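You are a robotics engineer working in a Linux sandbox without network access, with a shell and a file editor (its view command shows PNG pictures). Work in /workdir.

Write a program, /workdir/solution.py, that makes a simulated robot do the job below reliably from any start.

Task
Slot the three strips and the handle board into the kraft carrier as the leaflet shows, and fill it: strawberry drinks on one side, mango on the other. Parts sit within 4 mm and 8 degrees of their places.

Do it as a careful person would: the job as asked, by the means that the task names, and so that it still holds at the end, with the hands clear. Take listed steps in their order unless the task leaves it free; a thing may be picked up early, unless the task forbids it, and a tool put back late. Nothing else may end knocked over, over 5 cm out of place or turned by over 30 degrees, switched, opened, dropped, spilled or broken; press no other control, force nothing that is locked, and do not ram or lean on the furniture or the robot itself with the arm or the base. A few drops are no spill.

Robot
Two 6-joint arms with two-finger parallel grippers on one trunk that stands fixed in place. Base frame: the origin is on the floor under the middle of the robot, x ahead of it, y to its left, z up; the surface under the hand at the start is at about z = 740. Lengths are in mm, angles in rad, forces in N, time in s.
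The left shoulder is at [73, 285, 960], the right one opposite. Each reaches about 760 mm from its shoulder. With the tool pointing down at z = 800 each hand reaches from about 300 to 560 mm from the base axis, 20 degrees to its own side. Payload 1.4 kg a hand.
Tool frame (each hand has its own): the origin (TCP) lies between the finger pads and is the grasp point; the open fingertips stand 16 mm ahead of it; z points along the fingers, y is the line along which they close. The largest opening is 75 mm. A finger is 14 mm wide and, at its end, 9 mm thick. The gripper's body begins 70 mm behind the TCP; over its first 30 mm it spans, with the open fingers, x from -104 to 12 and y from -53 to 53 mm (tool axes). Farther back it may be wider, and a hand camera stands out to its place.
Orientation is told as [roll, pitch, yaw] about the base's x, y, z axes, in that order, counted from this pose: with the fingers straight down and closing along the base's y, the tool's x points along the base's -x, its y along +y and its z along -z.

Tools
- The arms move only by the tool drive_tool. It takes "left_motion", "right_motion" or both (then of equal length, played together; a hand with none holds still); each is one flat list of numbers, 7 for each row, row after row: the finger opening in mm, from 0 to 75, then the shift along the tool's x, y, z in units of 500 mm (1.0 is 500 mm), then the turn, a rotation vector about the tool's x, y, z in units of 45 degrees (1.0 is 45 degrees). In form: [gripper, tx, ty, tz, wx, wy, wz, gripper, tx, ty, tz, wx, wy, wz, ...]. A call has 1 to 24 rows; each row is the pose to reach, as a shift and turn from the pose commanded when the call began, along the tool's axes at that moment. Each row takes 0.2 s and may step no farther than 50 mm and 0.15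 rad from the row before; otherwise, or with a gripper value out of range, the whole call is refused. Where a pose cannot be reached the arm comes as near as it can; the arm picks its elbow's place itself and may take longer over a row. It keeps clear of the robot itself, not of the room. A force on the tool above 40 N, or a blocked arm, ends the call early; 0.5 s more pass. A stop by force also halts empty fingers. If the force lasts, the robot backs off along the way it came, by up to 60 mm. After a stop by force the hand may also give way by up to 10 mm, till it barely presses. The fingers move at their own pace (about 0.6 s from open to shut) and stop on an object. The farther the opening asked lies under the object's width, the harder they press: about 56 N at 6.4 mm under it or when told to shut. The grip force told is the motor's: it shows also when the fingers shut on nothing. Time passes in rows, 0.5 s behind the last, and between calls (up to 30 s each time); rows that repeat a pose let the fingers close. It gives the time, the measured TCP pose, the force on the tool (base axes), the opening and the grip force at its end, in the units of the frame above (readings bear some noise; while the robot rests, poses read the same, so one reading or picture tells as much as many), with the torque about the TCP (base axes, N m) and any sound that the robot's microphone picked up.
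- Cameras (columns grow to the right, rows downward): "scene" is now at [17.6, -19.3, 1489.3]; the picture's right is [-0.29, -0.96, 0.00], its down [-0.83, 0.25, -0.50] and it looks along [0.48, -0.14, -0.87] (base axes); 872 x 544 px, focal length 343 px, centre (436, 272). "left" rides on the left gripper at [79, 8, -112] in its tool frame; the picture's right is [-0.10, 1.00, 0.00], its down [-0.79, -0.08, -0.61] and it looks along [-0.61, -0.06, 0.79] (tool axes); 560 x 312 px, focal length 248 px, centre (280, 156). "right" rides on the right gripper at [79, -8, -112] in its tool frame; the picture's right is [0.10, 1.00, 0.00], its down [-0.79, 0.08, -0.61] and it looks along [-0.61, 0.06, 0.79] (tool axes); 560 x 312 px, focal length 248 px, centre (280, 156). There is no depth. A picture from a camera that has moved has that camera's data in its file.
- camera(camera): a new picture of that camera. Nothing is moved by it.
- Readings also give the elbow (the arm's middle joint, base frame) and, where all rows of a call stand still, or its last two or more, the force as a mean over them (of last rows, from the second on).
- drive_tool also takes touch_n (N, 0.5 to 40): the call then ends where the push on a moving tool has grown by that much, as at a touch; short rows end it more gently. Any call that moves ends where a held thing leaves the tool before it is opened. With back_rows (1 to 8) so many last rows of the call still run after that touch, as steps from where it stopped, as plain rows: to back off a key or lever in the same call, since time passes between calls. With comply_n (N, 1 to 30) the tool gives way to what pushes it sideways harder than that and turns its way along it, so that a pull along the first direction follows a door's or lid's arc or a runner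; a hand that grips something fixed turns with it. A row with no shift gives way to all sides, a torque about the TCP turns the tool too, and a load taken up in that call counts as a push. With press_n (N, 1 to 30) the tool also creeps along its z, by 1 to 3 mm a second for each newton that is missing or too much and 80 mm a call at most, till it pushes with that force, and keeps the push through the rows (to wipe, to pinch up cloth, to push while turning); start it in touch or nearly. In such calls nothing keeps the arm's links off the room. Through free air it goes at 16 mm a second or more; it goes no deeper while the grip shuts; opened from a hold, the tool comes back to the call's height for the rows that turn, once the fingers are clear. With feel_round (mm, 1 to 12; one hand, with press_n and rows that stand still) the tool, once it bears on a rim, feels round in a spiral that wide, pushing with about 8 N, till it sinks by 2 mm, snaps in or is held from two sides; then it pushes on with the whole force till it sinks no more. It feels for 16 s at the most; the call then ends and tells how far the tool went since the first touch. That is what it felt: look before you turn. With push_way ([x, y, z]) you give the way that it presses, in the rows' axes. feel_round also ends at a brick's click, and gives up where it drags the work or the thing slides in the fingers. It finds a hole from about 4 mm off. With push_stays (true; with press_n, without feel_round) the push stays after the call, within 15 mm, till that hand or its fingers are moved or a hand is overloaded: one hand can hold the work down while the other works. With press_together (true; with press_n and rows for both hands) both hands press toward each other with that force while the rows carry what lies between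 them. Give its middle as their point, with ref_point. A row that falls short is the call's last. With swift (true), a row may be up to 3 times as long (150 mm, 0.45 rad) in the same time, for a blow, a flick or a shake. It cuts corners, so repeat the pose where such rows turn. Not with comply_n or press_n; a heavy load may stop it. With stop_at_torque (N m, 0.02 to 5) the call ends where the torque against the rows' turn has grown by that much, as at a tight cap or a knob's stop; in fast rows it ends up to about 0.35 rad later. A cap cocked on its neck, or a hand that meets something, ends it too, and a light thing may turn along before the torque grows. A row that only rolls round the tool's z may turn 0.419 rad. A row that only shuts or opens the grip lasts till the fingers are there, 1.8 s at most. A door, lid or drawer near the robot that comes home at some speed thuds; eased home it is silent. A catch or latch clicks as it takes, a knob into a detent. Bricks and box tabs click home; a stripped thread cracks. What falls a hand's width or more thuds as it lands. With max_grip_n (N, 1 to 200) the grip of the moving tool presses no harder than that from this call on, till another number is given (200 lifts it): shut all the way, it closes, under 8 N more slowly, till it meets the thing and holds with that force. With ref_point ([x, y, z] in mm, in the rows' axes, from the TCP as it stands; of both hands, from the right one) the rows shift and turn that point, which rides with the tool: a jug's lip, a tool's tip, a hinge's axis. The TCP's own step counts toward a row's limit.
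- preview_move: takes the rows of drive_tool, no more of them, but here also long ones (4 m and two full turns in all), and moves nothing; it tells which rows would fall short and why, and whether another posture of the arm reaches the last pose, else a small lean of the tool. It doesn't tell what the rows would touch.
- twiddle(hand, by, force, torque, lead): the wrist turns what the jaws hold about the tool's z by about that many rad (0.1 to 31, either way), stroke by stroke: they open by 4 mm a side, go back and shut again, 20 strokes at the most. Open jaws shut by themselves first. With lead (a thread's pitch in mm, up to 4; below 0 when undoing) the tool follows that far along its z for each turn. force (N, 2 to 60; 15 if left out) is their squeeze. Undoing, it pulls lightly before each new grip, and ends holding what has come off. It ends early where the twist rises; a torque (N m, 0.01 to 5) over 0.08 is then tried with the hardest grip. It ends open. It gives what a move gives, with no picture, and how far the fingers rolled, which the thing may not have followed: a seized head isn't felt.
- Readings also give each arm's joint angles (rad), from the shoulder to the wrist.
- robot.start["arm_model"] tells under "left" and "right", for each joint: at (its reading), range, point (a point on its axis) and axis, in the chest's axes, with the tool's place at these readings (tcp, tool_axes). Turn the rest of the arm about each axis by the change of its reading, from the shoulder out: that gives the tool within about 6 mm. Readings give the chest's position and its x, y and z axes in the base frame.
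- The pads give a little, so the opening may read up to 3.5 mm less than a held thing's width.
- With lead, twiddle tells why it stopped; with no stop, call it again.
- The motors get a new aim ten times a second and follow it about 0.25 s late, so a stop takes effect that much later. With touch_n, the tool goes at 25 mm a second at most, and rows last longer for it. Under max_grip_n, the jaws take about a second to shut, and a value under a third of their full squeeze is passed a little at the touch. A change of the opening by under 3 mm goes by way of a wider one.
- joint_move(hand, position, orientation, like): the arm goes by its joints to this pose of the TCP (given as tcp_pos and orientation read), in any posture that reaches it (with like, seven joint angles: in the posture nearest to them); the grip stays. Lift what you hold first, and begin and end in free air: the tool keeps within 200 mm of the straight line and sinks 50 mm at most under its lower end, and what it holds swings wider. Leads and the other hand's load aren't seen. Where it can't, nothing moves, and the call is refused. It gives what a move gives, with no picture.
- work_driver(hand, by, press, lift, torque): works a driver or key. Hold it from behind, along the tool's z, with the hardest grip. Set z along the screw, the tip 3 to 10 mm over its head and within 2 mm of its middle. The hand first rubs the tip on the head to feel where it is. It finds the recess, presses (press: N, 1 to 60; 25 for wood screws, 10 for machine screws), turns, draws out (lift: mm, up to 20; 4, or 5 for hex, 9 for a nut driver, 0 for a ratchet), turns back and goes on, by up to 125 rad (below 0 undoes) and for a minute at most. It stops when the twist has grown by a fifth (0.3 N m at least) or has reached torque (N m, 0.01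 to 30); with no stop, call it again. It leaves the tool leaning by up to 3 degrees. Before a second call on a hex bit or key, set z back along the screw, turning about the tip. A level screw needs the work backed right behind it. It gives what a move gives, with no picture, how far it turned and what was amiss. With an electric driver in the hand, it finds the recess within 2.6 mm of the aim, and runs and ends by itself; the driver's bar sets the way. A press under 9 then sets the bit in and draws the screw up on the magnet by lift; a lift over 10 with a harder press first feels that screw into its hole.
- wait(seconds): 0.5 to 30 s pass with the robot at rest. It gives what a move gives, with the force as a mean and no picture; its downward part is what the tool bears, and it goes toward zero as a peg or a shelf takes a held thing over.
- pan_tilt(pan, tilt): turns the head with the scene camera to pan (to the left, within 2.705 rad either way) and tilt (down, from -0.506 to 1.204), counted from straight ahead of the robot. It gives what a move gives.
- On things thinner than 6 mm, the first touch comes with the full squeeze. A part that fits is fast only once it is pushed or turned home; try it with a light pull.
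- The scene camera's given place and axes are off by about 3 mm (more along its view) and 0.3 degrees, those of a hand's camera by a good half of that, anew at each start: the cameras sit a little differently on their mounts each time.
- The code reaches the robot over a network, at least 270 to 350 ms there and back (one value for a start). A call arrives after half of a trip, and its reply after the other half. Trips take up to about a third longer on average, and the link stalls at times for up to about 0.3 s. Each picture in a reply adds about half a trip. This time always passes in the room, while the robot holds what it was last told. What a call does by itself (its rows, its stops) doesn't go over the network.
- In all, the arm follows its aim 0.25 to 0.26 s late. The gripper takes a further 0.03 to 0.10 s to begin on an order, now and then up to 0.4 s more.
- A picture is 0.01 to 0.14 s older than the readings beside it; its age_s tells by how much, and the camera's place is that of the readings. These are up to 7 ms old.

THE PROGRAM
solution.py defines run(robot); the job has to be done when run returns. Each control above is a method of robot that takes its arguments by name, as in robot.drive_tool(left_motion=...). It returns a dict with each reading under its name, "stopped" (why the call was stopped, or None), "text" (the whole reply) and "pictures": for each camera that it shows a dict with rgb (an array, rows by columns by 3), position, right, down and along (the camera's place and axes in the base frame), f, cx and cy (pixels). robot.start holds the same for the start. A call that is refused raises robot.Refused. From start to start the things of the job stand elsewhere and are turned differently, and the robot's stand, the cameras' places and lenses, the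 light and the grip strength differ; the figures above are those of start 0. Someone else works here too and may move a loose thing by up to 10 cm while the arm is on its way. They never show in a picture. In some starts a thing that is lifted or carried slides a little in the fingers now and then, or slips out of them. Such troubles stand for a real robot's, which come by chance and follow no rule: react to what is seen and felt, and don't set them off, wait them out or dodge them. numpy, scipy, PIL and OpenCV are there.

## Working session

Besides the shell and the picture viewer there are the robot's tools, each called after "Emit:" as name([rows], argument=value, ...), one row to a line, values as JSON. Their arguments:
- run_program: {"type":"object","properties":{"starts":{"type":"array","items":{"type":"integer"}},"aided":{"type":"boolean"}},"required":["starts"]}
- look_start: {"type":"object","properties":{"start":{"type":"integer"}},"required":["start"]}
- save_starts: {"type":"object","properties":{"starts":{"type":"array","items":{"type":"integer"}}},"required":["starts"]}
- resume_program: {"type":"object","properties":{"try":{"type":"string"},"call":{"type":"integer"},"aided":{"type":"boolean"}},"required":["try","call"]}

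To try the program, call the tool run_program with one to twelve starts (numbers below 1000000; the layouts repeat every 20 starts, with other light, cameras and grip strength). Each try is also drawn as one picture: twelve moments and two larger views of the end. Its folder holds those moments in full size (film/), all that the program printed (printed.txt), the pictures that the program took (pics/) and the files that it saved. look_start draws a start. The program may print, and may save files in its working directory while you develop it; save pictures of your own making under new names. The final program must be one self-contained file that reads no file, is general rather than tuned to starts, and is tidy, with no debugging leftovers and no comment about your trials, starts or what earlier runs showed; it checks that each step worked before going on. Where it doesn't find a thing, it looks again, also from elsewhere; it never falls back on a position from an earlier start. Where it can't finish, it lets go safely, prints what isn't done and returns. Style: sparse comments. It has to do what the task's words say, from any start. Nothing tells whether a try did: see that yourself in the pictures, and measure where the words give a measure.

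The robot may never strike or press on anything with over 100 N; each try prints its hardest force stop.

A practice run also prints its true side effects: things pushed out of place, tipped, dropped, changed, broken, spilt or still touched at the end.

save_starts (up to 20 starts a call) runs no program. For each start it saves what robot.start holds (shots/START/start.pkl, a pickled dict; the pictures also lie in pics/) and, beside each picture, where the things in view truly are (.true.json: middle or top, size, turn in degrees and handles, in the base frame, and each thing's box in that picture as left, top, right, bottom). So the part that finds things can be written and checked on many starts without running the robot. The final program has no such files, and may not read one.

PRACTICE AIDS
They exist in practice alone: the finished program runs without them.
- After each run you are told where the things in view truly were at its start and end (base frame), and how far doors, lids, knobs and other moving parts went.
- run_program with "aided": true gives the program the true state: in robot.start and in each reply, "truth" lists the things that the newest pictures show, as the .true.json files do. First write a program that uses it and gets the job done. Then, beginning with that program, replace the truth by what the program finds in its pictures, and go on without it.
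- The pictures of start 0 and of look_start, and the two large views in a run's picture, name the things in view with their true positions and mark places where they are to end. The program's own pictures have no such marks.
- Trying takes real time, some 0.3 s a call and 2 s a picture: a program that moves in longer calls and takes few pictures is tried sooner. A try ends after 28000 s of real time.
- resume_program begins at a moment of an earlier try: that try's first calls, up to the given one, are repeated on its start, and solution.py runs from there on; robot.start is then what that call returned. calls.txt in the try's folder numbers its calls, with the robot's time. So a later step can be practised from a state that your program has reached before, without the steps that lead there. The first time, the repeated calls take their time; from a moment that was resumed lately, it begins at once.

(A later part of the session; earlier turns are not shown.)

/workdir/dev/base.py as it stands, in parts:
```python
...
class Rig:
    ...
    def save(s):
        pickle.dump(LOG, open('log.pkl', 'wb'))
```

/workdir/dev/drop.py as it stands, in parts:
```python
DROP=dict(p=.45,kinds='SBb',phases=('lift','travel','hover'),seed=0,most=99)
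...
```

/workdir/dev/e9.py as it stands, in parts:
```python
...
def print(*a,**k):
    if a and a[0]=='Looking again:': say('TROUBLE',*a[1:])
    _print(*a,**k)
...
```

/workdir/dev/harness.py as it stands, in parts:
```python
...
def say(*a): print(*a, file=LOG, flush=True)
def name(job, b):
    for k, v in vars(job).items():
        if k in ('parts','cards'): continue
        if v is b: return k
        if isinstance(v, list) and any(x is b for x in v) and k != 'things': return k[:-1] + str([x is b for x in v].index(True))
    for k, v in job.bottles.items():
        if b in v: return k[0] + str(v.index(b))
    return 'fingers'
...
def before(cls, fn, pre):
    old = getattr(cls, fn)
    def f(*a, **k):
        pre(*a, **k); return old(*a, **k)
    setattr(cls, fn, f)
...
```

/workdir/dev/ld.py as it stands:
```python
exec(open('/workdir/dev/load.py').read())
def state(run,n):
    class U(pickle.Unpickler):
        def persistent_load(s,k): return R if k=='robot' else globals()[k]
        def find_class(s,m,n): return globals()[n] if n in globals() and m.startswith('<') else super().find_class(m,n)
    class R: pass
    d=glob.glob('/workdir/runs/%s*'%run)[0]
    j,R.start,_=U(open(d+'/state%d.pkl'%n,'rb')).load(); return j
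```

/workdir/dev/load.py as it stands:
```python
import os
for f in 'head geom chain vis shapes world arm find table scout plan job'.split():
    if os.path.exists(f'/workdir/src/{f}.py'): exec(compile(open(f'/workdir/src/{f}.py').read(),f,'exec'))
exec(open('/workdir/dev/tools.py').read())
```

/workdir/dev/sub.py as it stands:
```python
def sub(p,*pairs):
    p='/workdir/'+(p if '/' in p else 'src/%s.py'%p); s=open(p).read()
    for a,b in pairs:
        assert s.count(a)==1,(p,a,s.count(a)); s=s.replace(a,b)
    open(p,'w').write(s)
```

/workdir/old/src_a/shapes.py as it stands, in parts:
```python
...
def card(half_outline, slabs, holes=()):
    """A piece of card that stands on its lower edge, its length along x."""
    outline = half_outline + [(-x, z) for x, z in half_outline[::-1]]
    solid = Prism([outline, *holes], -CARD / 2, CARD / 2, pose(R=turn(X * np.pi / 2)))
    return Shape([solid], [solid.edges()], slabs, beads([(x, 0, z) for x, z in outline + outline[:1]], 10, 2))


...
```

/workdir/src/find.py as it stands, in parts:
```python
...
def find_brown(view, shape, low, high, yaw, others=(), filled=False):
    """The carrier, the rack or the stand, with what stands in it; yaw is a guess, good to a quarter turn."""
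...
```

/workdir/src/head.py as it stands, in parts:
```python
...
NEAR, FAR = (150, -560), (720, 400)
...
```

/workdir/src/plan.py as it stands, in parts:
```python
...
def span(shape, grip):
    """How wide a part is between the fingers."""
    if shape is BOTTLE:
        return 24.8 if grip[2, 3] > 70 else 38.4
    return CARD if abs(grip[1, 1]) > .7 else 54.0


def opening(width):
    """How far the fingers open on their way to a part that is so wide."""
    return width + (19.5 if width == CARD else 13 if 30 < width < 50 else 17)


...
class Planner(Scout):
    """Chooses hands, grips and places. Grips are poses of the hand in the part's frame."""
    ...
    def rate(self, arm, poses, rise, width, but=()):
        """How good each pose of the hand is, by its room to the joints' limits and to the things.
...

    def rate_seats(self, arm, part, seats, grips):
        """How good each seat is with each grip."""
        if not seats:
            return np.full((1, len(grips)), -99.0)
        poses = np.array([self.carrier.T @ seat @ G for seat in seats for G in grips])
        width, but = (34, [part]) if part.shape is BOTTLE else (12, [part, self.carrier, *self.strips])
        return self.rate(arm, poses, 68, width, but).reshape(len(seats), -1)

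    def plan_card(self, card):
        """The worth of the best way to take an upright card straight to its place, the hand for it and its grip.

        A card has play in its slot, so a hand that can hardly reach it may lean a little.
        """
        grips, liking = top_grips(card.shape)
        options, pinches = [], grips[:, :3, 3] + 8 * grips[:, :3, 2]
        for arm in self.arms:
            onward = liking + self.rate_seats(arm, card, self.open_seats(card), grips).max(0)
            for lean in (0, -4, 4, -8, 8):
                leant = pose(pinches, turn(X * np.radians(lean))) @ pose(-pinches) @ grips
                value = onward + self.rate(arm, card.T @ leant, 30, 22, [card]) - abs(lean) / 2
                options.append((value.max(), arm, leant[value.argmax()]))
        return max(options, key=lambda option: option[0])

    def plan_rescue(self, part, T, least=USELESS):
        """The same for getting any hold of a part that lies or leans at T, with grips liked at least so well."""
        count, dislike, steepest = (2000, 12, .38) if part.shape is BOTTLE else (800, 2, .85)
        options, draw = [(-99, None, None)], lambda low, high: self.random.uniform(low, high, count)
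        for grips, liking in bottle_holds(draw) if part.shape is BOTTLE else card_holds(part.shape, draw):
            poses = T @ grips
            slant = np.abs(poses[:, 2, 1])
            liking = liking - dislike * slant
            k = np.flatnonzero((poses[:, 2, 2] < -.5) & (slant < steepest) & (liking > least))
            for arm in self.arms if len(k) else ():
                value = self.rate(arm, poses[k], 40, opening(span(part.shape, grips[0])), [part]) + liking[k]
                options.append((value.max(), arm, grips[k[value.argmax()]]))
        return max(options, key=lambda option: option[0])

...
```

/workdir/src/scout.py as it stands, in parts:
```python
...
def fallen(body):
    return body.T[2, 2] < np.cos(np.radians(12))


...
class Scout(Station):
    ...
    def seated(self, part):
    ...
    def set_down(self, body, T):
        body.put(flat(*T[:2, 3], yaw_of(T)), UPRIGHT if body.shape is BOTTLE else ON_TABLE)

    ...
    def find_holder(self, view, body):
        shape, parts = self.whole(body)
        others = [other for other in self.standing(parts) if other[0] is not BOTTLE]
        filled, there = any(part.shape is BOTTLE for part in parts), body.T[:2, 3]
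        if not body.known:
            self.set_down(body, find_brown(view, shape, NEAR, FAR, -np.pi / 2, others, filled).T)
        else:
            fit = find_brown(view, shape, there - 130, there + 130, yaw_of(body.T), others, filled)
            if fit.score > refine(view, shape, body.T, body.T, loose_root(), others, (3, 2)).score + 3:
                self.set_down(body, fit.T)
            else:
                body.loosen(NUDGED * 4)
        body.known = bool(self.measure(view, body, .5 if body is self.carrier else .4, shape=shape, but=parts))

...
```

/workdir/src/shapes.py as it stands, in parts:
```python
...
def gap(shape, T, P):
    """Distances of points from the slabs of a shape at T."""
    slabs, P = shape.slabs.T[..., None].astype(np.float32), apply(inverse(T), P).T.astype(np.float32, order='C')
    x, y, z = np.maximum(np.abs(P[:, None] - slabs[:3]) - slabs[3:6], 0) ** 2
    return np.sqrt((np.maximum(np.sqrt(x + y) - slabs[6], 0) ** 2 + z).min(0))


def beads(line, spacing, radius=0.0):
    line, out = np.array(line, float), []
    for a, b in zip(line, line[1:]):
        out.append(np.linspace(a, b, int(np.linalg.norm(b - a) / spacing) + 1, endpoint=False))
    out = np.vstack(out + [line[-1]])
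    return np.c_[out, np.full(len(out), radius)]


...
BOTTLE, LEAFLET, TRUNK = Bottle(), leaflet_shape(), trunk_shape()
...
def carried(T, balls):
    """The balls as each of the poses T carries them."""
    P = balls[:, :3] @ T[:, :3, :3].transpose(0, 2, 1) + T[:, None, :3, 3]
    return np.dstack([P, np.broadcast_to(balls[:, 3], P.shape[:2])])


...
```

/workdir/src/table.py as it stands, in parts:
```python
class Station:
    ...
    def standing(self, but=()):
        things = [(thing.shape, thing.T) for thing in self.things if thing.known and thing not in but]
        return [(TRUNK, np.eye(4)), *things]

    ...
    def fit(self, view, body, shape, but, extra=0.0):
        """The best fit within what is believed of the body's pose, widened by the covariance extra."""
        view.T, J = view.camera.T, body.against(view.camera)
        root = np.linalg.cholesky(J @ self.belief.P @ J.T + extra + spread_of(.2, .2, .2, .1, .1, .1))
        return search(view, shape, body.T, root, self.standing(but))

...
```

```bash
cd /workdir && sed -n 1,150p runs/049_start64/trace.txt | cut -c1-170
```

```text
CHECKPOINT 225 cpu 1
==== INSERT strip0 left
 travel right [ 235. -410.  985.] yaw -23 tilt 6 miss 1.2
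 travel left [327.8  71.2 897.2] yaw -89 tilt 1 miss 3.0
 look 0 left call 228
     locate FAIL 0.33/335 [0.00 0.00 0.00 | 0.0 0.0 0.0]
     rack ok 0.90/39 0.91/39 [-1.02 -2.21 -2.76 | -0.4 0.2 0.1]
     strip0 ok 0.57/61 0.71/55 [0.06 -0.02 0.10 | 0.0 -0.0 -0.1]
  slide left [323.8  71.2 849.1] err [ 0.8  0.2 -0.6] 0.4° F [-0.1, 0.1, 0.3] w 1.3
 look 1 right call 231
     locate FAIL 0.36/245 [0.00 0.00 0.00 | 0.0 0.0 0.0]
     rack ok 0.63/78 0.64/78 [-1.25 1.40 -0.26 | 0.2 0.1 0.0]
     strip0 ok 0.46/51 0.90/51 0.89/48 [3.07 0.18 3.52 | -0.2 -6.2 0.2]
  slide left [327.8  72.1 838. ] err [-0.1 -0.3  0.4] 0.4° F [-1.0, 1.2, -0.1] w 1.3
 look 2 left call 233
 look 3 right call 234
     rack ok 0.91/51 0.91/51 [0.26 -0.61 0.02 | -0.1 -0.0 -0.0]
     rack ok 0.64/78 [-0.32 -0.10 -0.24 | -0.0 0.0 0.0]
     strip0 ok 0.65/54 0.83/48 0.83/47 [3.76 0.06 0.78 | 0.1 -0.5 -0.2]
     strip0 ok 0.84/49 [-1.15 0.40 -0.37 | -0.1 -0.1 0.1]
   off [4.20 1.07 50.91 | -0.0 -0.9 -0.1]
  slide left [327.6  76.1 837. ] err [ 0.1 -2.   0.7] 0.5° F [0.5, 0.3, 1.2] w 1.3
  slide left [327.6  76.1 837. ] err [-0.2 -0.3  0.5] 0.3° F [-0.1, -0.8, 0.6] w 1.3
 look 4 left call 237
 look 5 right call 238
     rack ok 0.90/57 [-1.06 -0.15 -0.10 | -0.1 0.1 0.0]
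     rack ok 0.66/78 [-0.21 -0.13 -0.17 | -0.0 0.0 0.0]
     strip0 ok 0.81/48 [0.10 -0.00 0.04 | 0.1 0.0 -0.0]
     strip0 ok 0.87/42 [-0.20 0.12 -0.17 | -0.0 -0.0 0.1]
   off [0.66 -0.36 50.11 | -0.2 -0.2 -0.1]
  slide left [327.6  76.2 826.8] err [-0.6 -0.   0.9] 0.2° F [0.2, -0.3, -0.6] w 1.3
   off [0.19 -0.69 40.88 | -0.1 -0.2 0.0]
  slide left [327.6  76.2 818.8] err [0.4 1.  0.9] 0.3° F [0.0, 0.6, 0.9] w 1.3
   off [-0.89 0.15 32.93 | -0.3 -0.1 0.2]
  slide left [327.6  76.3 798.8] err [-0.2  0.5  0.2] 0.3° F [0.2, 1.1, 0.3] w 1.3
   off [-0.54 -0.40 12.15 | -0.2 -0.0 0.2]
  slide left [327.6  76.3 784.8] err [0.1 0.1 4.7] 0.3° F [-0.2, 0.0, 3.1] w 1.3
   off [-0.30 0.14 2.72 | 0.0 0.2 -0.2]
  slide left [327.6  76.3 784.8] err [0.3 0.5 4.2] 0.2° F [0.3, -0.5, 4.4] w 1.3
   off [-0.70 0.32 2.29 | -0.0 0.2 0.0]
   off [-0.70 0.32 2.29 | -0.0 0.2 0.0]
 look 6 right call 244
     rack ok 0.64/67 [-0.16 -0.18 -0.14 | -0.0 0.0 0.1]
     strip0 ok 0.79/24 0.81/24 [-0.59 0.45 0.40 | 0.1 0.1 0.1]
   off [-1.34 0.86 2.71 | 0.1 0.3 0.1]
  slide left [328.2  77.3 789.3] err [-0.3  0.4  0.3] 0.1° F [-0.3, -0.6, 3.1] w 1.3
  jaws left 14.0 -> 14.3
  slide left [327.6  77.7 849.3] err [ 1.2 -1.   0.9] 0.1° F [0.4, -0.2, -0.6] w 14.3
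 look 7 right call 248
     strip0 ok 0.82/46 [-2.28 0.31 2.39 | 0.2 -0.4 0.2]
     rack ok 0.64/114 [-0.72 -0.61 -0.21 | -0.0 -0.0 -0.0]
     strip0 ok 0.82/46 [-0.03 0.02 0.18 | 0.0 0.0 0.0]
CHECKPOINT 248 cpu 7
==== PICK strip0 right span 2.5 at [-10.   0.  51.] z [-0.   0.2 -1. ] y [-1. -0. -0.]
 travel left [235. 410. 985.] yaw 23 tilt 6 miss 1.8
 travel right [326.8 105.1 851.7] yaw 91 tilt 10 miss 5.0
 look 8 right call 252
     locate ok 0.63/161 [0.97 -1.08 1.19 | 0.2 0.2 0.2]
     strip0 none 0.61/50 
     rack ok 0.69/97 0.70/97 [-0.55 3.11 1.42 | 0.2 0.2 0.0]
  slide right [327.5 105.4 812.8] err [-1.   1.1 -0.1] 0.5° F [-0.7, 0.6, 0.8] w 22.3
 look 9 right call 254
     strip0 none 0.56/65 
     rack ok 0.69/118 [-0.38 0.43 0.53 | 0.0 0.1 -0.1]
  slide right [327.6 105.5 796.8] err [ 0.2 -2.5 -2.1] 0.6° F [-1.2, -1.9, 0.9] w 22.3
  slide right [327.6 105.5 796.8] err [ 0.4  0.1 -1.9] 0.4° F [1.4, 1.4, 0.2] w 22.3
  slide right [327.6 105.5 796.8] err [-0.7 -1.2  0.7] 0.4° F [1.8, 2.4, -0.1] w 22.3
  slide right [327.6 105.5 796.8] err [-0.2  0.6  0.7] 0.4° F [-1.4, -2.0, 0.8] w 22.3
  jaws right 0 -> 1.1
  slide right [327.9 106.3 872.4] err [ 1.1  0.1 -3.2] 0.6° F [-0.4, 0.0, -0.3] w 1.1
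 look 10 right call 261
     strip0 ok 0.83/52 [-1.46 -0.00 0.80 | -0.0 0.4 0.1]
CHECKPOINT 261 cpu 12
==== INSERT strip0 right
 travel right [ 349.5 -142.5  898.3] yaw -44 tilt 9 miss 5.7
 look 11 right call 264
     locate ok 0.56/739 [0.54 0.89 -0.27 | -0.2 0.2 0.2]
     strip1 FAIL 0.01/50 
     strip2 ok 0.84/45 0.85/45 [-1.99 -0.32 -0.70 | 0.1 0.2 0.4]
     carrier FAIL 0.20/222 0.19/222 
TROUBLE a thing is not where it was
CHECKPOINT 264 cpu 14
  jaws left 14.0 -> 14.3
  jaws right 0.0 -> 1.1
  slide right [ 354.9 -143.9  974.2] err [-2.4 -0.4 -3.1] 0.5° F [-0.2, -0.2, -0.7] w 1.1
==== STANDBY strip0 right
 travel right [ 406.1 -178.6  923.5] yaw -52 tilt 10 miss 1.3
 look 12 scene call 269
     carrier FAIL 0.12/146 
     rack ok 0.86/49 [1.82 0.05 -0.08 | -0.0 -0.0 0.1]
     stand ok 0.53/85 [-0.79 -0.13 0.09 | -0.0 0.0 -0.2]
     s0 ok 0.76/69 [0.01 -0.02 0.01 | -0.0 -0.0 -0.0]
     s1 ok 0.79/69 [-0.03 -0.01 0.02 | -0.0 -0.0 -0.0]
     s2 ok 0.86/60 [0.01 -0.04 -0.01 | 0.0 -0.0 -0.0]
     m0 ok 0.79/70 [-0.01 0.04 0.01 | -0.0 -0.0 -0.0]
     m1 ok 0.85/68 [-0.04 0.00 0.02 | -0.0 -0.0 -0.0]
     m3 ok 0.80/68 [-0.02 0.00 0.01 | -0.0 0.0 -0.0]
 look 13 left call 271
     carrier ok 0.56/25 0.47/24 [-10.83 -2.73 -1.28 | -0.0 0.2 2.1]
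CHECKPOINT 271 cpu 17
==== INSERT strip0 right
 travel left [235. 410. 985.] yaw 23 tilt 6 miss 1.3
 travel right [328.1 102.2 897.9] yaw 91 tilt 10 miss 2.1
 look 14 right call 275
     locate ok 0.62/101 [1.06 -1.18 1.40 | 0.3 0.3 0.3]
     strip0 ok 0.78/51 0.79/50 [-0.13 -0.02 0.06 | -0.1 0.1 0.0]
 look 15 left call 278
     locate ok 0.61/127 [-0.46 0.30 0.25 | -0.2 -0.0 -0.2]
     rack ok 0.73/63 [-0.09 -0.21 -0.58 | -0.1 0.0 -0.0]
     strip0 ok 0.71/56 0.74/56 0.74/56 [3.20 -1.12 -5.23 | -0.4 0.1 -0.3]
  slide right [324.6 105.2 854.3] err [1.5 4.1 7.9] 1.3° F [-0.4, -1.2, 0.2] w 1.1
 look 16 left call 282
     locate ok 0.54/199 [-0.03 1.30 0.58 | -0.4 0.0 0.0]
     rack ok 0.63/66 [1.23 -2.04 -1.51 | -0.3 -0.0 -0.1]
     strip0 ok 0.73/61 0.75/61 [0.70 -1.18 0.73 | 0.3 0.3 0.5]
  slide right [329.2 105.3 847.1] err [-3.4 -2.4 -3.3] 0.8° F [-1.6, -1.8, 0.1] w 1.1
  slide right [329.2 105.3 847.1] err [-0.4 -0.4 -1. ] 0.4° F [-2.7, -2.1, -1.2] w 1.1
  slide right [329.2 105.3 847.1] err [1.1 1.8 0.2] 0.5° F [2.1, 3.1, -0.9] w 1.1
  slide right [329.2 105.3 847.1] err [-0.1 -0.1 -1.3] 0.1° F [-0.1, -0.9, -0.9] w 1.1
 look 17 right call 287
 look 18 left call 288
     rack ok 0.89/49 [-2.36 -0.65 0.85 | 0.0 0.3 0.2]
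     rack ok 0.63/66 [0.36 0.07 -0.34 | -0.0 0.0 -0.0]
     strip0 ok 0.69/53 0.78/54 0.78/54 [-0.79 0.01 2.79 | 0.1 -3.1 0.3]
     strip0 ok 0.54/47 0.81/48 0.81/48 [0.57 -0.32 -1.62 | -0.0 3.8 -0.2]
   off [0.94 0.86 49.32 | 0.1 0.5 0.0]
  slide right [329.5 104.9 835.5] err [2.  1.3 3.5] 0.6° F [-0.4, -0.8, 1.1] w 1.1
   off [-1.73 2.23 43.38 | 0.2 0.6 0.0]
  slide right [329.5 104.9 835.5] err [ 0.8  0.8 -0.8] 0.1° F [-0.5, -1.9, 0.0] w 1.1
   off [-0.78 0.78 39.19 | -0.1 -0.0 0.0]
  slide right [329.5 104.9 827.5] err [0.7 2.3 5.8] 0.5° F [1.6, 2.5, 0.0] w 1.1
   off [-2.70 0.98 37.66 | 0.3 0.4 0.2]
  slide right [329.5 104.9 827.5] err [1.7 1.6 1.9] 0.5° F [-0.7, -0.3, 1.0] w 1.1
   off [-1.95 1.88 33.84 | 0.3 0.4 -0.3]
  slide right [329.5 104.9 807.5] err [0.8 1.9 2.8] 0.2° F [-0.3, -0.2, 1.2] w 1.1
   off [-1.94 0.94 14.76 | 0.1 0.1 0.1]
  slide right [329.4 104.9 793.5] err [-0.1  1.3  4.4] 0.1° F [0.3, 0.7, 4.8] w 1.1
   off [-1.32 -0.15 2.41 | -0.0 0.1 0.1]
  slide right [329.4 104.9 793.5] err [0.7 0.9 4.2] 0.2° F [-1.0, -0.4, 4.7] w 1.1
   off [-0.85 0.58 2.16 | -0.0 -0.0 -0.2]
   off [-0.85 0.58 2.16 | -0.0 -0.0 -0.2]
 look 19 left call 296
     rack ok 0.71/56 [0.38 0.57 -0.14 | -0.1 -0.0 0.2]
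     strip0 ok 0.85/24 [-0.23 -0.14 -0.35 | -0.0 -0.0 0.0]
   off [-1.47 -0.10 1.82 | -0.0 -0.0 -0.4]
  slide right [330.  105.9 797.4] err [-0.1  0.2  0.4] 0.1° F [0.0, -1.0, 1.4] w 1.1
  jaws right 14.0 -> 13.8
  slide right [330.2 106.3 858. ] err [ 1.6 -0.7 -3.6] 0.4° F [0.2, 0.2, -0.6] w 13.8
 look 20 left call 300
     strip0 ok 0.82/44 [-0.54 0.28 0.32 | 0.0 0.2 -0.5]
```

View /workdir/runs/049_start64/film.png

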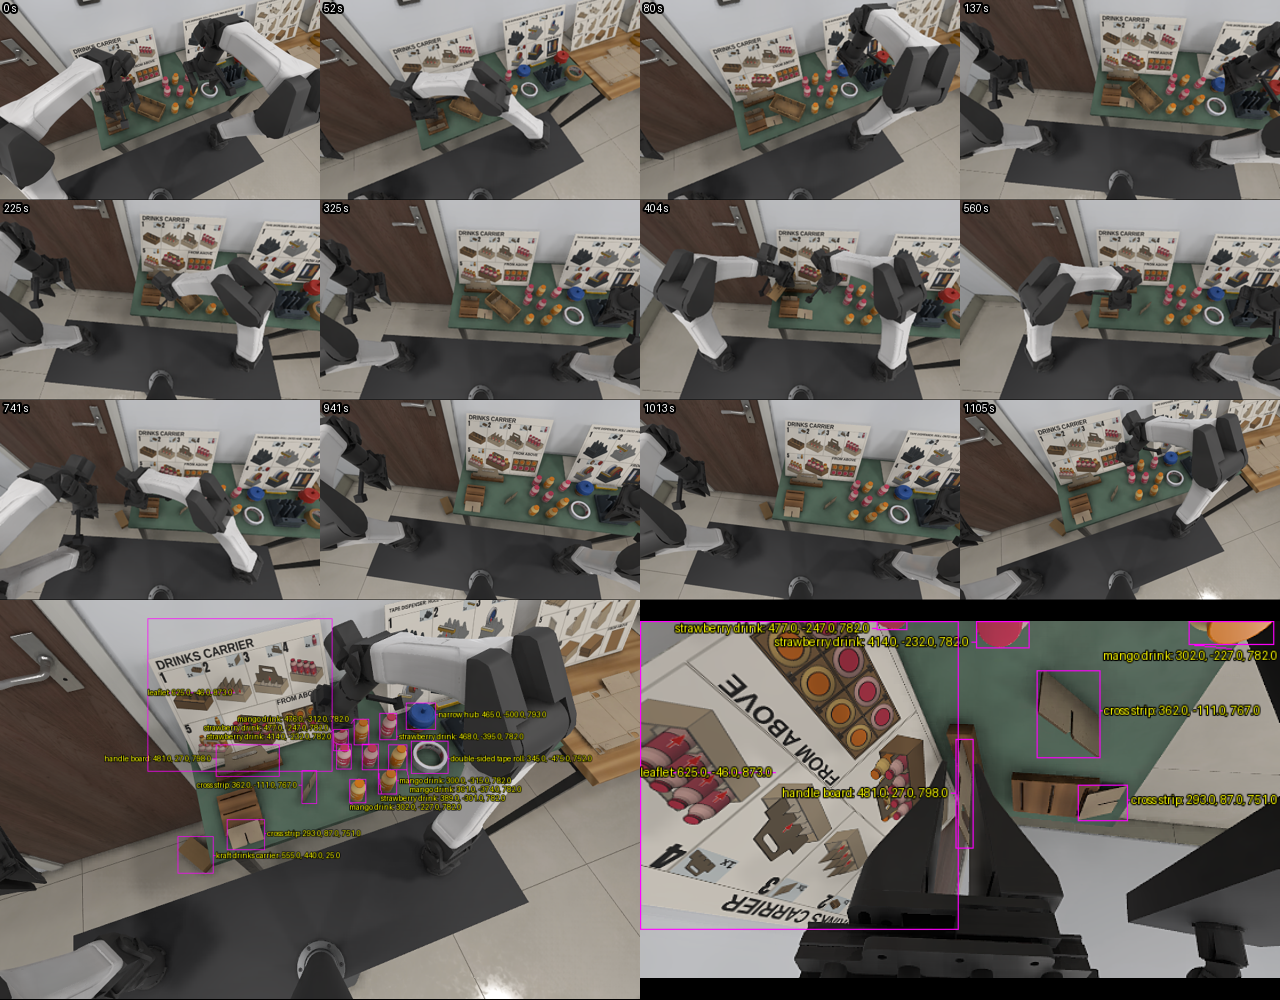

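```bash
cd /workdir && ls runs/049_start64/film; python - <<'E'
from PIL import Image
import glob
a=[Image.open(f) for f in (glob.glob('runs/049_start64/film/06*')[0],glob.glob('runs/048_start64/film/06*')[0],glob.glob('runs/049_start64/film/05*')[0],glob.glob('runs/048_start64/film/05*')[0])]
w,h=a[0].size; o=Image.new('RGB',(2*w,2*h))
for k,i in enumerate(a): o.paste(i,(k%2*w,k//2*h))
o.save('tmp/a.png'); print(o.size)
E
sed -n 150,260p runs/049_start64/trace.txt | grep -E "====|TROUBLE|look|carrier" | cut -c1-150 | head -60
```

```text
00_0s.png
01_52s.png
02_80s.png
03_137s.png
04_225s.png
05_325s.png
06_404s.png
07_560s.png
08_741s.png
09_941s.png
10_1013s.png
11_1105s.png
(1280, 800)
==== PICK strip0 right span 2.5 at [-20.1   0.   51.5] z [-0.   0.2 -1. ] y [-1. -0.  0.]
 look 21 right call 302
 look 22 right call 306
 look 23 right call 311
==== INSERT strip0 right
 look 24 right call 313
 look 25 left call 315
 look 26 left call 319
 look 27 right call 324
 look 28 left call 325
 look 29 right call 330
 look 30 left call 331
 look 31 right call 335
 look 32 left call 336
 look 33 right call 340
 look 34 left call 341
 look 35 right call 343
 look 36 left call 344
 look 37 right call 346
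 look 38 left call 347
 look 39 right call 351
 look 40 left call 352
```

View /workdir/tmp/a.png

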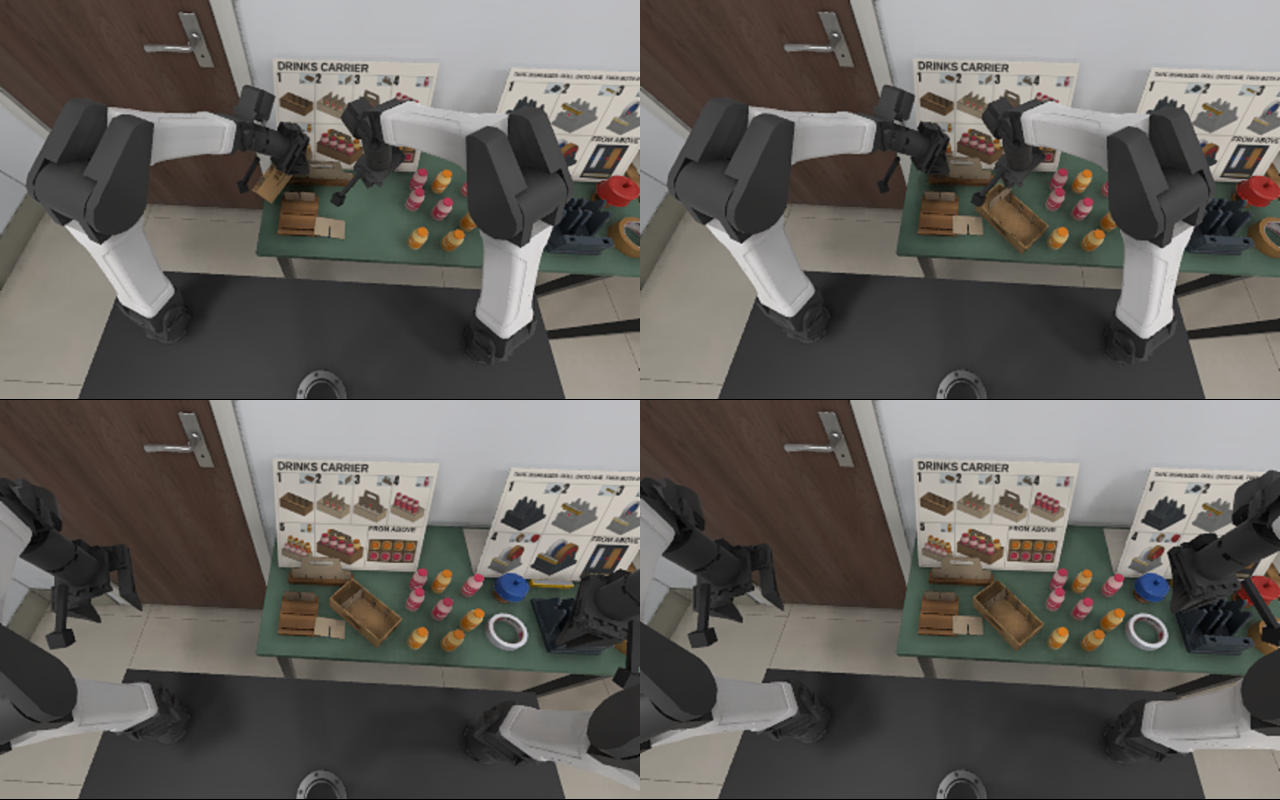

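```bash
cd /workdir && grep -n "def gap" -A12 src/shapes.py; grep -n "def beads" -A8 src/*.py; grep -n "def carried" -A6 src/shapes.py; python - <<'E'
exec(open('dev/sub.py').read())
sub('plan',('''    def rate_seats(self''','''    def rate_picks(self, arm, part, poses, rise, width):
        """The same for taking hold of the part, with nothing else between the fingertips."""
        between = carried(poses, beads([(0, -width / 2, 13), (0, width / 2, 13)], 3))[..., :3].reshape(-1, 3)
        room = np.min([gap(shape, T, between) for shape, T in self.standing([part])], 0).reshape(len(poses), -1)
        return self.rate(arm, poses, rise, width, [part]) - 99 * (room.min(1) <= 0)

    def rate_seats(self'''),
('self.rate(arm, card.T @ leant, 30, 22, [card])','self.rate_picks(arm, card, card.T @ leant, 30, 22)'),
('self.rate(arm, poses[k], 40, opening(span(part.shape, grips[0])), [part])','self.rate_picks(arm, part, poses[k], 40, opening(span(part.shape, grips[0])))'))
sub('scout',('''            self.set_down(body, find_brown(view, shape, NEAR, FAR, -np.pi / 2, others, filled).T)
''','''            fit = find_brown(view, shape, NEAR, FAR, -np.pi / 2, others, filled)
            if fit.count < 40:
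                return
            self.set_down(body, fit.T)
'''))
E
grep -n "class Fit" -A14 src/vis.py; ls dev; ls shots | head -30
```

```text
8:def gap(shape, T, P):
9-    """Distances of points from the slabs of a shape at T."""
10-    slabs, P = shape.slabs.T[..., None].astype(np.float32), apply(inverse(T), P).T.astype(np.float32, order='C')
11-    x, y, z = np.maximum(np.abs(P[:, None] - slabs[:3]) - slabs[3:6], 0) ** 2
12-    return np.sqrt((np.maximum(np.sqrt(x + y) - slabs[6], 0) ** 2 + z).min(0))
13-
14-
15-def beads(line, spacing, radius=0.0):
16-    line, out = np.array(line, float), []
17-    for a, b in zip(line, line[1:]):
18-        out.append(np.linspace(a, b, int(np.linalg.norm(b - a) / spacing) + 1, endpoint=False))
19-    out = np.vstack(out + [line[-1]])
20-    return np.c_[out, np.full(len(out), radius)]
src/shapes.py:15:def beads(line, spacing, radius=0.0):
src/shapes.py-16-    line, out = np.array(line, float), []
src/shapes.py-17-    for a, b in zip(line, line[1:]):
src/shapes.py-18-        out.append(np.linspace(a, b, int(np.linalg.norm(b - a) / spacing) + 1, endpoint=False))
src/shapes.py-19-    out = np.vstack(out + [line[-1]])
src/shapes.py-20-    return np.c_[out, np.full(len(out), radius)]
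src/shapes.py-21-
src/shapes.py-22-
src/shapes.py-23-class Shape:
193:def carried(T, balls):
194-    """The balls as each of the poses T carries them."""
195-    P = balls[:, :3] @ T[:, :3, :3].transpose(0, 2, 1) + T[:, None, :3, 3]
196-    return np.dstack([P, np.broadcast_to(balls[:, 3], P.shape[:2])])
197-
198-
199-def apart(a, b):
191:class Fit:
192-    """A fitted pose; share is the part of its count edge marks that met an edge, info and pull feed the filter."""
193-
194-    def __init__(self, T, score=-1e3, share=0.0, count=0, info=None, pull=None):
195-        self.T, self.score, self.share, self.count, self.info, self.pull = T, score, share, count, info, pull
196-        self.rough = False
197-
198-
199-def refine(view, shape, T, prior, root, others=(), reaches=(5, 3, 2)):
200-    """Fits the pose T to the picture's edges; root's columns are the one-sigma steps from prior."""
201-    weight = np.linalg.pinv(root)
202-    for reach in reaches:
203-        mid, half = view.marks(shape, T, others)
204-        if len(mid) < 4:
205-            return Fit(T)
a2.py
arm0.py
b1.py
b2.py
b3.py
b4.py
base.py
c1.py
cfg.py
ck.py
drop.py
e1.py
e10.py
e11.py
e2.py
e3.py
e4.py
e5.py
e6.py
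e7.py
e8.py
e9.py
f1.py
f2.py
f3.py
g1.py
g2.py
g3.py
g4.py
g5.py
g6.py
g7.py
h1.py
h2.py
h3.py
h4.py
h5.py
harness.py
high.py
inland.py
ins.py
j1.py
kin.py
ld.py
load.py
mk
mont.py
mv.py
ov.py
ov2.py
p1.py
p2.py
p3.py
p4.py
plot.py
q1.py
q2.py
q3.py
q4.py
r1.py
s1.py
s2.py
s3.py
st.sh
stalls.py
sub.py
t1.py
t2.py
t3.py
t4.py
t5.py
t6.py
tools.py
tr.py
view.py
0
1
10
11
12
13
14
15
16
17
18
19
2
27
3
4
5
6
7
8
9
```

```bash
cd /workdir && dev/mk; cat > dev/t7.py <<'E'
exec(open('/workdir/dev/ld.py').read())
import re,time
np.set_printoptions(suppress=True,precision=1,linewidth=220)
new=Planner.rate_picks
old=lambda s,arm,part,poses,rise,width: s.rate(arm,poses,rise,width,[part])
for d in sorted(glob.glob('/workdir/runs/04[0-8]_*')):
    L=open(d+'/trace.txt').read().split('\n')
    for k,l in enumerate(L):
        if l.startswith('  rescue') and L[k-1].startswith('CHECKPOINT'):
            n=int(L[k-1].split()[1]); out=[]
            for f in (old,new):
                Planner.rate_picks=f
                try: j=state(d.split('/')[-1],n)
                except Exception as e: out=None; break
                for a in j.arms: a.__dict__.setdefault('setbacks',0)
                p=[p for p in j.parts if p.known and not j.seated(p) and (fallen(p) or p.parent is j.carrier)]
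                if not p: out=None; break
                try: r=j.plan_rescue(p[0],p[0].T)
                except Exception as e: out=None; break
                out.append('%.1f %s'%(r[0],r[2] is not None and r[2][:3,3]))
            if out: print(d[-11:],n,'bottle' if p[0].shape is BOTTLE else 'card',*out,sep=' | ')
E
timeout 550 python dev/t7.py
```

```text
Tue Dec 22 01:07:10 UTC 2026Traceback (most recent call last):
  File "/workdir/dev/t7.py", line 7, in <module>
    L=open(d+'/trace.txt').read().split('\n')
      ~~~~^^^^^^^^^^^^^^^^
FileNotFoundError: [Errno 2] No such file or directory: '/workdir/runs/043_start101/trace.txt'
```

```bash
cd /workdir && sed -i "s#for d in sorted(glob.glob('/workdir/runs/04\[0-8\]_\*')):#for d in sorted(os.path.dirname(f) for f in glob.glob('/workdir/runs/0[34]*/trace.txt')):#" dev/t7.py && timeout 570 python dev/t7.py
```

```text
044_start68 | 460 | bottle | -93.0 [-0.7  6.4 90. ] | -99.0 False
044_start68 | 476 | bottle | -93.1 [-1.2  9.6 88. ] | -99.0 False
044_start68 | 520 | bottle | -17.4 [ 1.7  7.8 19.3] | -17.4 [ 1.7  7.8 19.3]
044_start68 | 544 | bottle | 14.7 [ 1.8  9.8 87.5] | 14.7 [ 1.8  9.8 87.5]
045_start61 | 294 | bottle | -93.0 [ 0.1  9.9 87.7] | -93.0 [ 0.1  9.9 87.7]
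045_start61 | 325 | bottle | -93.0 [ 0.1  9.7 87.9] | -93.0 [ 0.1  9.7 87.9]
045_start61 | 352 | bottle | -93.0 [ 0.1  7.6 89.6] | -93.0 [ 0.1  7.6 89.6]
045_start61 | 374 | bottle | -1.6 [ 0.1  3.5 42.7] | -1.6 [ 0.1  3.5 42.7]
045_start61 | 391 | bottle | 14.5 [-0.1  9.9 87.6] | 14.5 [-0.1  9.9 87.6]
045_start68 | 407 | bottle | -93.0 [ 8.1  2.1 89.2] | -99.0 False
045_start68 | 423 | bottle | -14.1 [7.2 4.3 7.3] | -14.1 [7.2 4.3 7.3]
045_start68 | 444 | bottle | 5.3 [ 2.2  1.3 51.6] | 5.3 [ 2.2  1.3 51.6]
045_start68 | 497 | bottle | 9.2 [-1.2  9.9 87.5] | 9.2 [-1.2  9.9 87.5]
046_start62 | 237 | bottle | -4.8 [-0.5  3.4 47.9] | -4.8 [-0.5  3.4 47.9]
046_start62 | 261 | bottle | 14.1 [-1.3  9.7 87.9] | 14.1 [-1.3  9.7 87.9]
048_start64 | 63 | card | 3.3 [-14.9  12.9  27. ] | 3.3 [-14.9  12.9  27. ]
048_start64 | 106 | card | 4.3 [-15.6  12.9  27. ] | 4.3 [-15.6  12.9  27. ]
048_start64 | 195 | card | 3.1 [-15.6  13.1  27. ] | 3.1 [-15.6  13.1  27. ]
```

```bash
cd /workdir && cat > dev/cfg.py <<'E'
DROP.update(p=.6,kinds='SB',phases=('lift','travel','travel','hover'),seed=3,most=2); MOST=8; STOP=4
before(Station,'stand_by',lambda j,a,b: say('==== STANDBY',name(j,a.load),a.hand))
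before(Job,'insert',lambda j,a,p,s: s.holder is j.carrier or say('==== BACK'))
E
dev/mk
```

```text
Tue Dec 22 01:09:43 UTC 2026
```

Emit:
run_program(starts=[64,66,67,69], aided=true)

```text
start 64: the program ran to its end; ended at 656 s after 314 calls; force stops 0; side effects: none; picture: runs/050_start64/film.png
truly, at the start (base frame, mm): kraft drinks carrier middle [369.0, -96.0, 765.0], turned -136.0 degrees; cross strip middle [320.0, 85.0, 771.0], turned -90.0 degrees; cross strip middle [365.0, 85.0, 771.0], turned -90.0 degrees; cross strip middle [410.0, 85.0, 771.0], turned -90.0 degrees; handle board middle [487.0, 30.0, 798.0], turned -90.0 degrees; strawberry drink middle [468.0, -395.0, 782.0], turned -66.0 degrees; strawberry drink middle [414.0, -232.0, 782.0], turned -66.0 degrees; strawberry drink middle [389.0, -301.0, 782.0], turned -155.0 degrees; strawberry drink middle [477.0, -247.0, 782.0], turned 177.0 degrees; mango drink middle [300.0, -315.0, 782.0], turned 97.0 degrees; mango drink middle [302.0, -227.0, 782.0], turned -84.0 degrees; mango drink middle [361.0, -374.0, 782.0], turned 16.0 degrees; mango drink middle [476.0, -312.0, 782.0], turned 0.0 degrees; double-sided tape roll middle [345.0, -475.0, 752.0], turned -90.0 degrees; narrow hub middle [465.0, -500.0, 793.0], turned -90.0 degrees; leaflet middle [625.0, -46.0, 873.0], turned -89.0 degrees
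truly, at the end (base frame, mm): kraft drinks carrier middle [376.0, -104.0, 765.0], turned -136.0 degrees; cross strip middle [345.0, -135.0, 771.0], turned -46.0 degrees; cross strip middle [407.0, -74.0, 771.0], turned -46.0 degrees; cross strip middle [376.0, -104.0, 771.0], turned -47.0 degrees; handle board middle [376.0, -104.0, 798.0], turned -136.0 degrees; strawberry drink middle [468.0, -395.0, 782.0], turned -66.0 degrees; strawberry drink middle [414.0, -232.0, 782.0], turned -66.0 degrees; strawberry drink middle [389.0, -301.0, 782.0], turned -155.0 degrees; strawberry drink middle [477.0, -247.0, 782.0], turned 177.0 degrees; mango drink middle [300.0, -315.0, 782.0], turned 97.0 degrees; mango drink middle [302.0, -227.0, 782.0], turned -84.0 degrees; mango drink middle [361.0, -374.0, 782.0], turned 16.0 degrees; mango drink middle [476.0, -312.0, 782.0], turned 0.0 degrees; leaflet middle [625.0, -46.0, 873.0], turned -89.0 degrees; double-sided tape roll middle [345.0, -475.0, 752.0], turned -90.0 degrees; narrow hub middle [465.0, -500.0, 793.0], turned -90.0 degrees
truly, parts that move: light switch rocker turns from -7 (shut) to 7 (open) degrees: 7 at the start, 7 to 7 on the way, 7 at the end
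inject travel call 20
Looking again: a part slipped out of the fingers
inject hover call 41
Looking again: a part slipped out of the fingers
seated 4 cpu 134

start 66: the program ran to its end; ended at 700 s after 281 calls; force stops 0; side effects: none; picture: runs/050_start66/film.png
truly, at the start (base frame, mm): kraft drinks carrier middle [305.0, 50.0, 765.0], turned -90.0 degrees; cross strip middle [270.0, 235.0, 771.0], turned -90.0 degrees; cross strip middle [315.0, 235.0, 771.0], turned -90.0 degrees; cross strip middle [360.0, 235.0, 771.0], turned -90.0 degrees; handle board middle [437.0, 180.0, 798.0], turned -90.0 degrees; strawberry drink middle [406.0, -134.0, 782.0], turned -87.0 degrees; strawberry drink middle [249.0, -84.0, 782.0], turned -17.0 degrees; strawberry drink middle [263.0, -147.0, 782.0], turned 98.0 degrees; strawberry drink middle [396.0, -72.0, 782.0], turned -12.0 degrees; mango drink middle [410.0, 17.0, 782.0], turned -114.0 degrees; mango drink middle [220.0, -3.0, 782.0], turned 98.0 degrees; mango drink middle [333.0, -156.0, 782.0], turned -108.0 degrees; mango drink middle [494.0, -212.0, 782.0], turned -173.0 degrees; leaflet middle [575.0, 50.0, 873.0], turned -90.0 degrees; double-sided tape roll middle [295.0, -325.0, 752.0], turned -90.0 degrees; narrow hub middle [415.0, -350.0, 793.0], turned -90.0 degrees
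truly, at the end (base frame, mm): kraft drinks carrier middle [322.0, 13.0, 765.0], turned -94.0 degrees; cross strip middle [325.0, 56.0, 771.0], turned -4.0 degrees; cross strip middle [356.0, -283.0, 758.0], turned -174.0 degrees; cross strip middle [380.0, -264.0, 751.0], turned 97.0 degrees; handle board middle [437.0, 180.0, 798.0], turned -90.0 degrees; strawberry drink middle [406.0, -134.0, 782.0], turned -87.0 degrees; strawberry drink middle [249.0, -84.0, 782.0], turned -17.0 degrees; strawberry drink middle [263.0, -147.0, 782.0], turned 98.0 degrees; strawberry drink middle [396.0, -72.0, 782.0], turned -12.0 degrees; mango drink middle [410.0, 17.0, 782.0], turned -114.0 degrees; mango drink middle [220.0, -3.0, 782.0], turned 98.0 degrees; mango drink middle [333.0, -156.0, 782.0], turned -108.0 degrees; mango drink middle [494.0, -212.0, 782.0], turned -173.0 degrees; tape dispenser middle [324.0, -490.0, 785.0], turned -90.0 degrees; double-sided tape roll middle [295.0, -325.0, 752.0], turned -90.0 degrees; narrow hub middle [415.0, -350.0, 793.0], turned -90.0 degrees
truly, parts that move: door lever turns from 0 (shut) to 40 (open) degrees: -0 at the start, -0 to -0 on the way, -0 at the end; light switch rocker turns from -7 (shut) to 7 (open) degrees: 7 at the start, 7 to 7 on the way, 7 at the end
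inject travel call 49
Looking again: a part slipped out of the fingers
inject travel call 137
Looking again: a part slipped out of the fingers
Looking again: a part has turned in the fingers
Looking again: a part has turned in the fingers
Looking again: a thing is not where it was
Looking again: a thing is not where it was
Looking again: the next part is not to be seen, or out of reach
Looking again: the next part is not to be seen, or out of reach
Looking again: the next part is not to be seen, or out of reach
seated 2 cpu 172

start 67: the program ran to its end; ended at 476 s after 206 calls; force stops 0; side effects: none; picture: runs/050_start67/film.png
truly, at the start (base frame, mm): kraft drinks carrier middle [320.0, -19.0, 765.0], turned -91.0 degrees; cross strip middle [270.0, 135.0, 771.0], turned -90.0 degrees; cross strip middle [315.0, 135.0, 771.0], turned -90.0 degrees; cross strip middle [360.0, 135.0, 771.0], turned -90.0 degrees; handle board middle [437.0, 80.0, 798.0], turned -90.0 degrees; strawberry drink middle [223.0, -109.0, 782.0], turned -74.0 degrees; strawberry drink middle [316.0, -300.0, 782.0], turned -25.0 degrees; strawberry drink middle [245.0, -193.0, 782.0], turned 112.0 degrees; strawberry drink middle [384.0, -352.0, 782.0], turned -175.0 degrees; mango drink middle [417.0, -78.0, 782.0], turned -116.0 degrees; mango drink middle [469.0, -308.0, 782.0], turned -31.0 degrees; mango drink middle [325.0, -214.0, 782.0], turned -76.0 degrees; mango drink middle [387.0, -215.0, 782.0], turned -177.0 degrees; double-sided tape roll middle [295.0, -425.0, 752.0], turned -90.0 degrees; narrow hub middle [415.0, -450.0, 793.0], turned -90.0 degrees; leaflet middle [565.0, -37.0, 873.0], turned -93.0 degrees
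truly, at the end (base frame, mm): kraft drinks carrier middle [318.0, -20.0, 765.0], turned -90.0 degrees; cross strip middle [318.0, 23.0, 771.0], turned 0.0 degrees; cross strip middle [318.0, -20.0, 771.0], turned 0.0 degrees; cross strip middle [318.0, -64.0, 771.0], turned 0.0 degrees; handle board middle [318.0, -20.0, 798.0], turned -90.0 degrees; strawberry drink middle [223.0, -109.0, 782.0], turned -74.0 degrees; strawberry drink middle [316.0, -300.0, 782.0], turned -25.0 degrees; strawberry drink middle [245.0, -193.0, 782.0], turned 112.0 degrees; strawberry drink middle [384.0, -352.0, 782.0], turned -175.0 degrees; mango drink middle [417.0, -78.0, 782.0], turned -116.0 degrees; mango drink middle [469.0, -308.0, 782.0], turned -31.0 degrees; mango drink middle [325.0, -214.0, 782.0], turned -76.0 degrees; mango drink middle [387.0, -215.0, 782.0], turned -177.0 degrees; leaflet middle [565.0, -37.0, 873.0], turned -93.0 degrees; double-sided tape roll middle [295.0, -425.0, 752.0], turned -90.0 degrees
inject travel call 49
Looking again: a part slipped out of the fingers
inject hover call 160
Looking again: a part slipped out of the fingers
seated 4 cpu 126

start 69: the program ran to its end; ended at 396 s after 150 calls; force stops 0; side effects: none; picture: runs/050_start69/film.png
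truly, at the start (base frame, mm): kraft drinks carrier middle [374.0, 8.0, 765.0], turned -90.0 degrees; cross strip middle [320.0, 185.0, 771.0], turned -90.0 degrees; cross strip middle [365.0, 185.0, 771.0], turned -90.0 degrees; cross strip middle [410.0, 185.0, 771.0], turned -90.0 degrees; handle board middle [487.0, 130.0, 798.0], turned -90.0 degrees; strawberry drink middle [283.0, -96.0, 782.0], turned 142.0 degrees; strawberry drink middle [444.0, -206.0, 782.0], turned -109.0 degrees; strawberry drink middle [306.0, -225.0, 782.0], turned -21.0 degrees; strawberry drink middle [458.0, -310.0, 782.0], turned -77.0 degrees; mango drink middle [290.0, 22.0, 782.0], turned -103.0 degrees; mango drink middle [414.0, -139.0, 782.0], turned -56.0 degrees; mango drink middle [377.0, -252.0, 782.0], turned -8.0 degrees; mango drink middle [597.0, -237.0, 782.0], turned 59.0 degrees; double-sided tape roll middle [345.0, -375.0, 752.0], turned -90.0 degrees; narrow hub middle [465.0, -400.0, 793.0], turned -90.0 degrees; leaflet middle [618.0, 45.0, 873.0], turned -93.0 degrees
truly, at the end (base frame, mm): kraft drinks carrier middle [374.0, 6.0, 765.0], turned -91.0 degrees; cross strip middle [375.0, 50.0, 771.0], turned -1.0 degrees; cross strip middle [374.0, 7.0, 771.0], turned -1.0 degrees; cross strip middle [419.0, 121.0, 752.0], turned -12.0 degrees; handle board middle [487.0, 130.0, 798.0], turned -90.0 degrees; strawberry drink middle [283.0, -96.0, 782.0], turned 142.0 degrees; strawberry drink middle [444.0, -206.0, 782.0], turned -109.0 degrees; strawberry drink middle [306.0, -225.0, 782.0], turned -21.0 degrees; strawberry drink middle [458.0, -310.0, 782.0], turned -77.0 degrees; mango drink middle [290.0, 22.0, 782.0], turned -103.0 degrees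; mango drink middle [414.0, -139.0, 782.0], turned -56.0 degrees; mango drink middle [377.0, -252.0, 782.0], turned -8.0 degrees; mango drink middle [597.0, -237.0, 782.0], turned 59.0 degrees; double-sided tape roll middle [345.0, -375.0, 752.0], turned -90.0 degrees; tape dispenser middle [374.0, -540.0, 785.0], turned -90.0 degrees; narrow hub middle [465.0, -400.0, 793.0], turned -90.0 degrees
inject hover call 23
Looking again: a part slipped out of the fingers
inject travel call 99
Looking again: a part slipped out of the fingers
Looking again: the next part is not to be seen, or out of reach
Looking again: the next part is not to be seen, or out of reach
Looking again: the next part is not to be seen, or out of reach
Looking again: the next part is not to be seen, or out of reach
Looking again: the next part is not to be seen, or out of reach
Looking again: the next part is not to be seen, or out of reach
Looking again: the next part is not to be seen, or out of reach
seated 2 cpu 117
```

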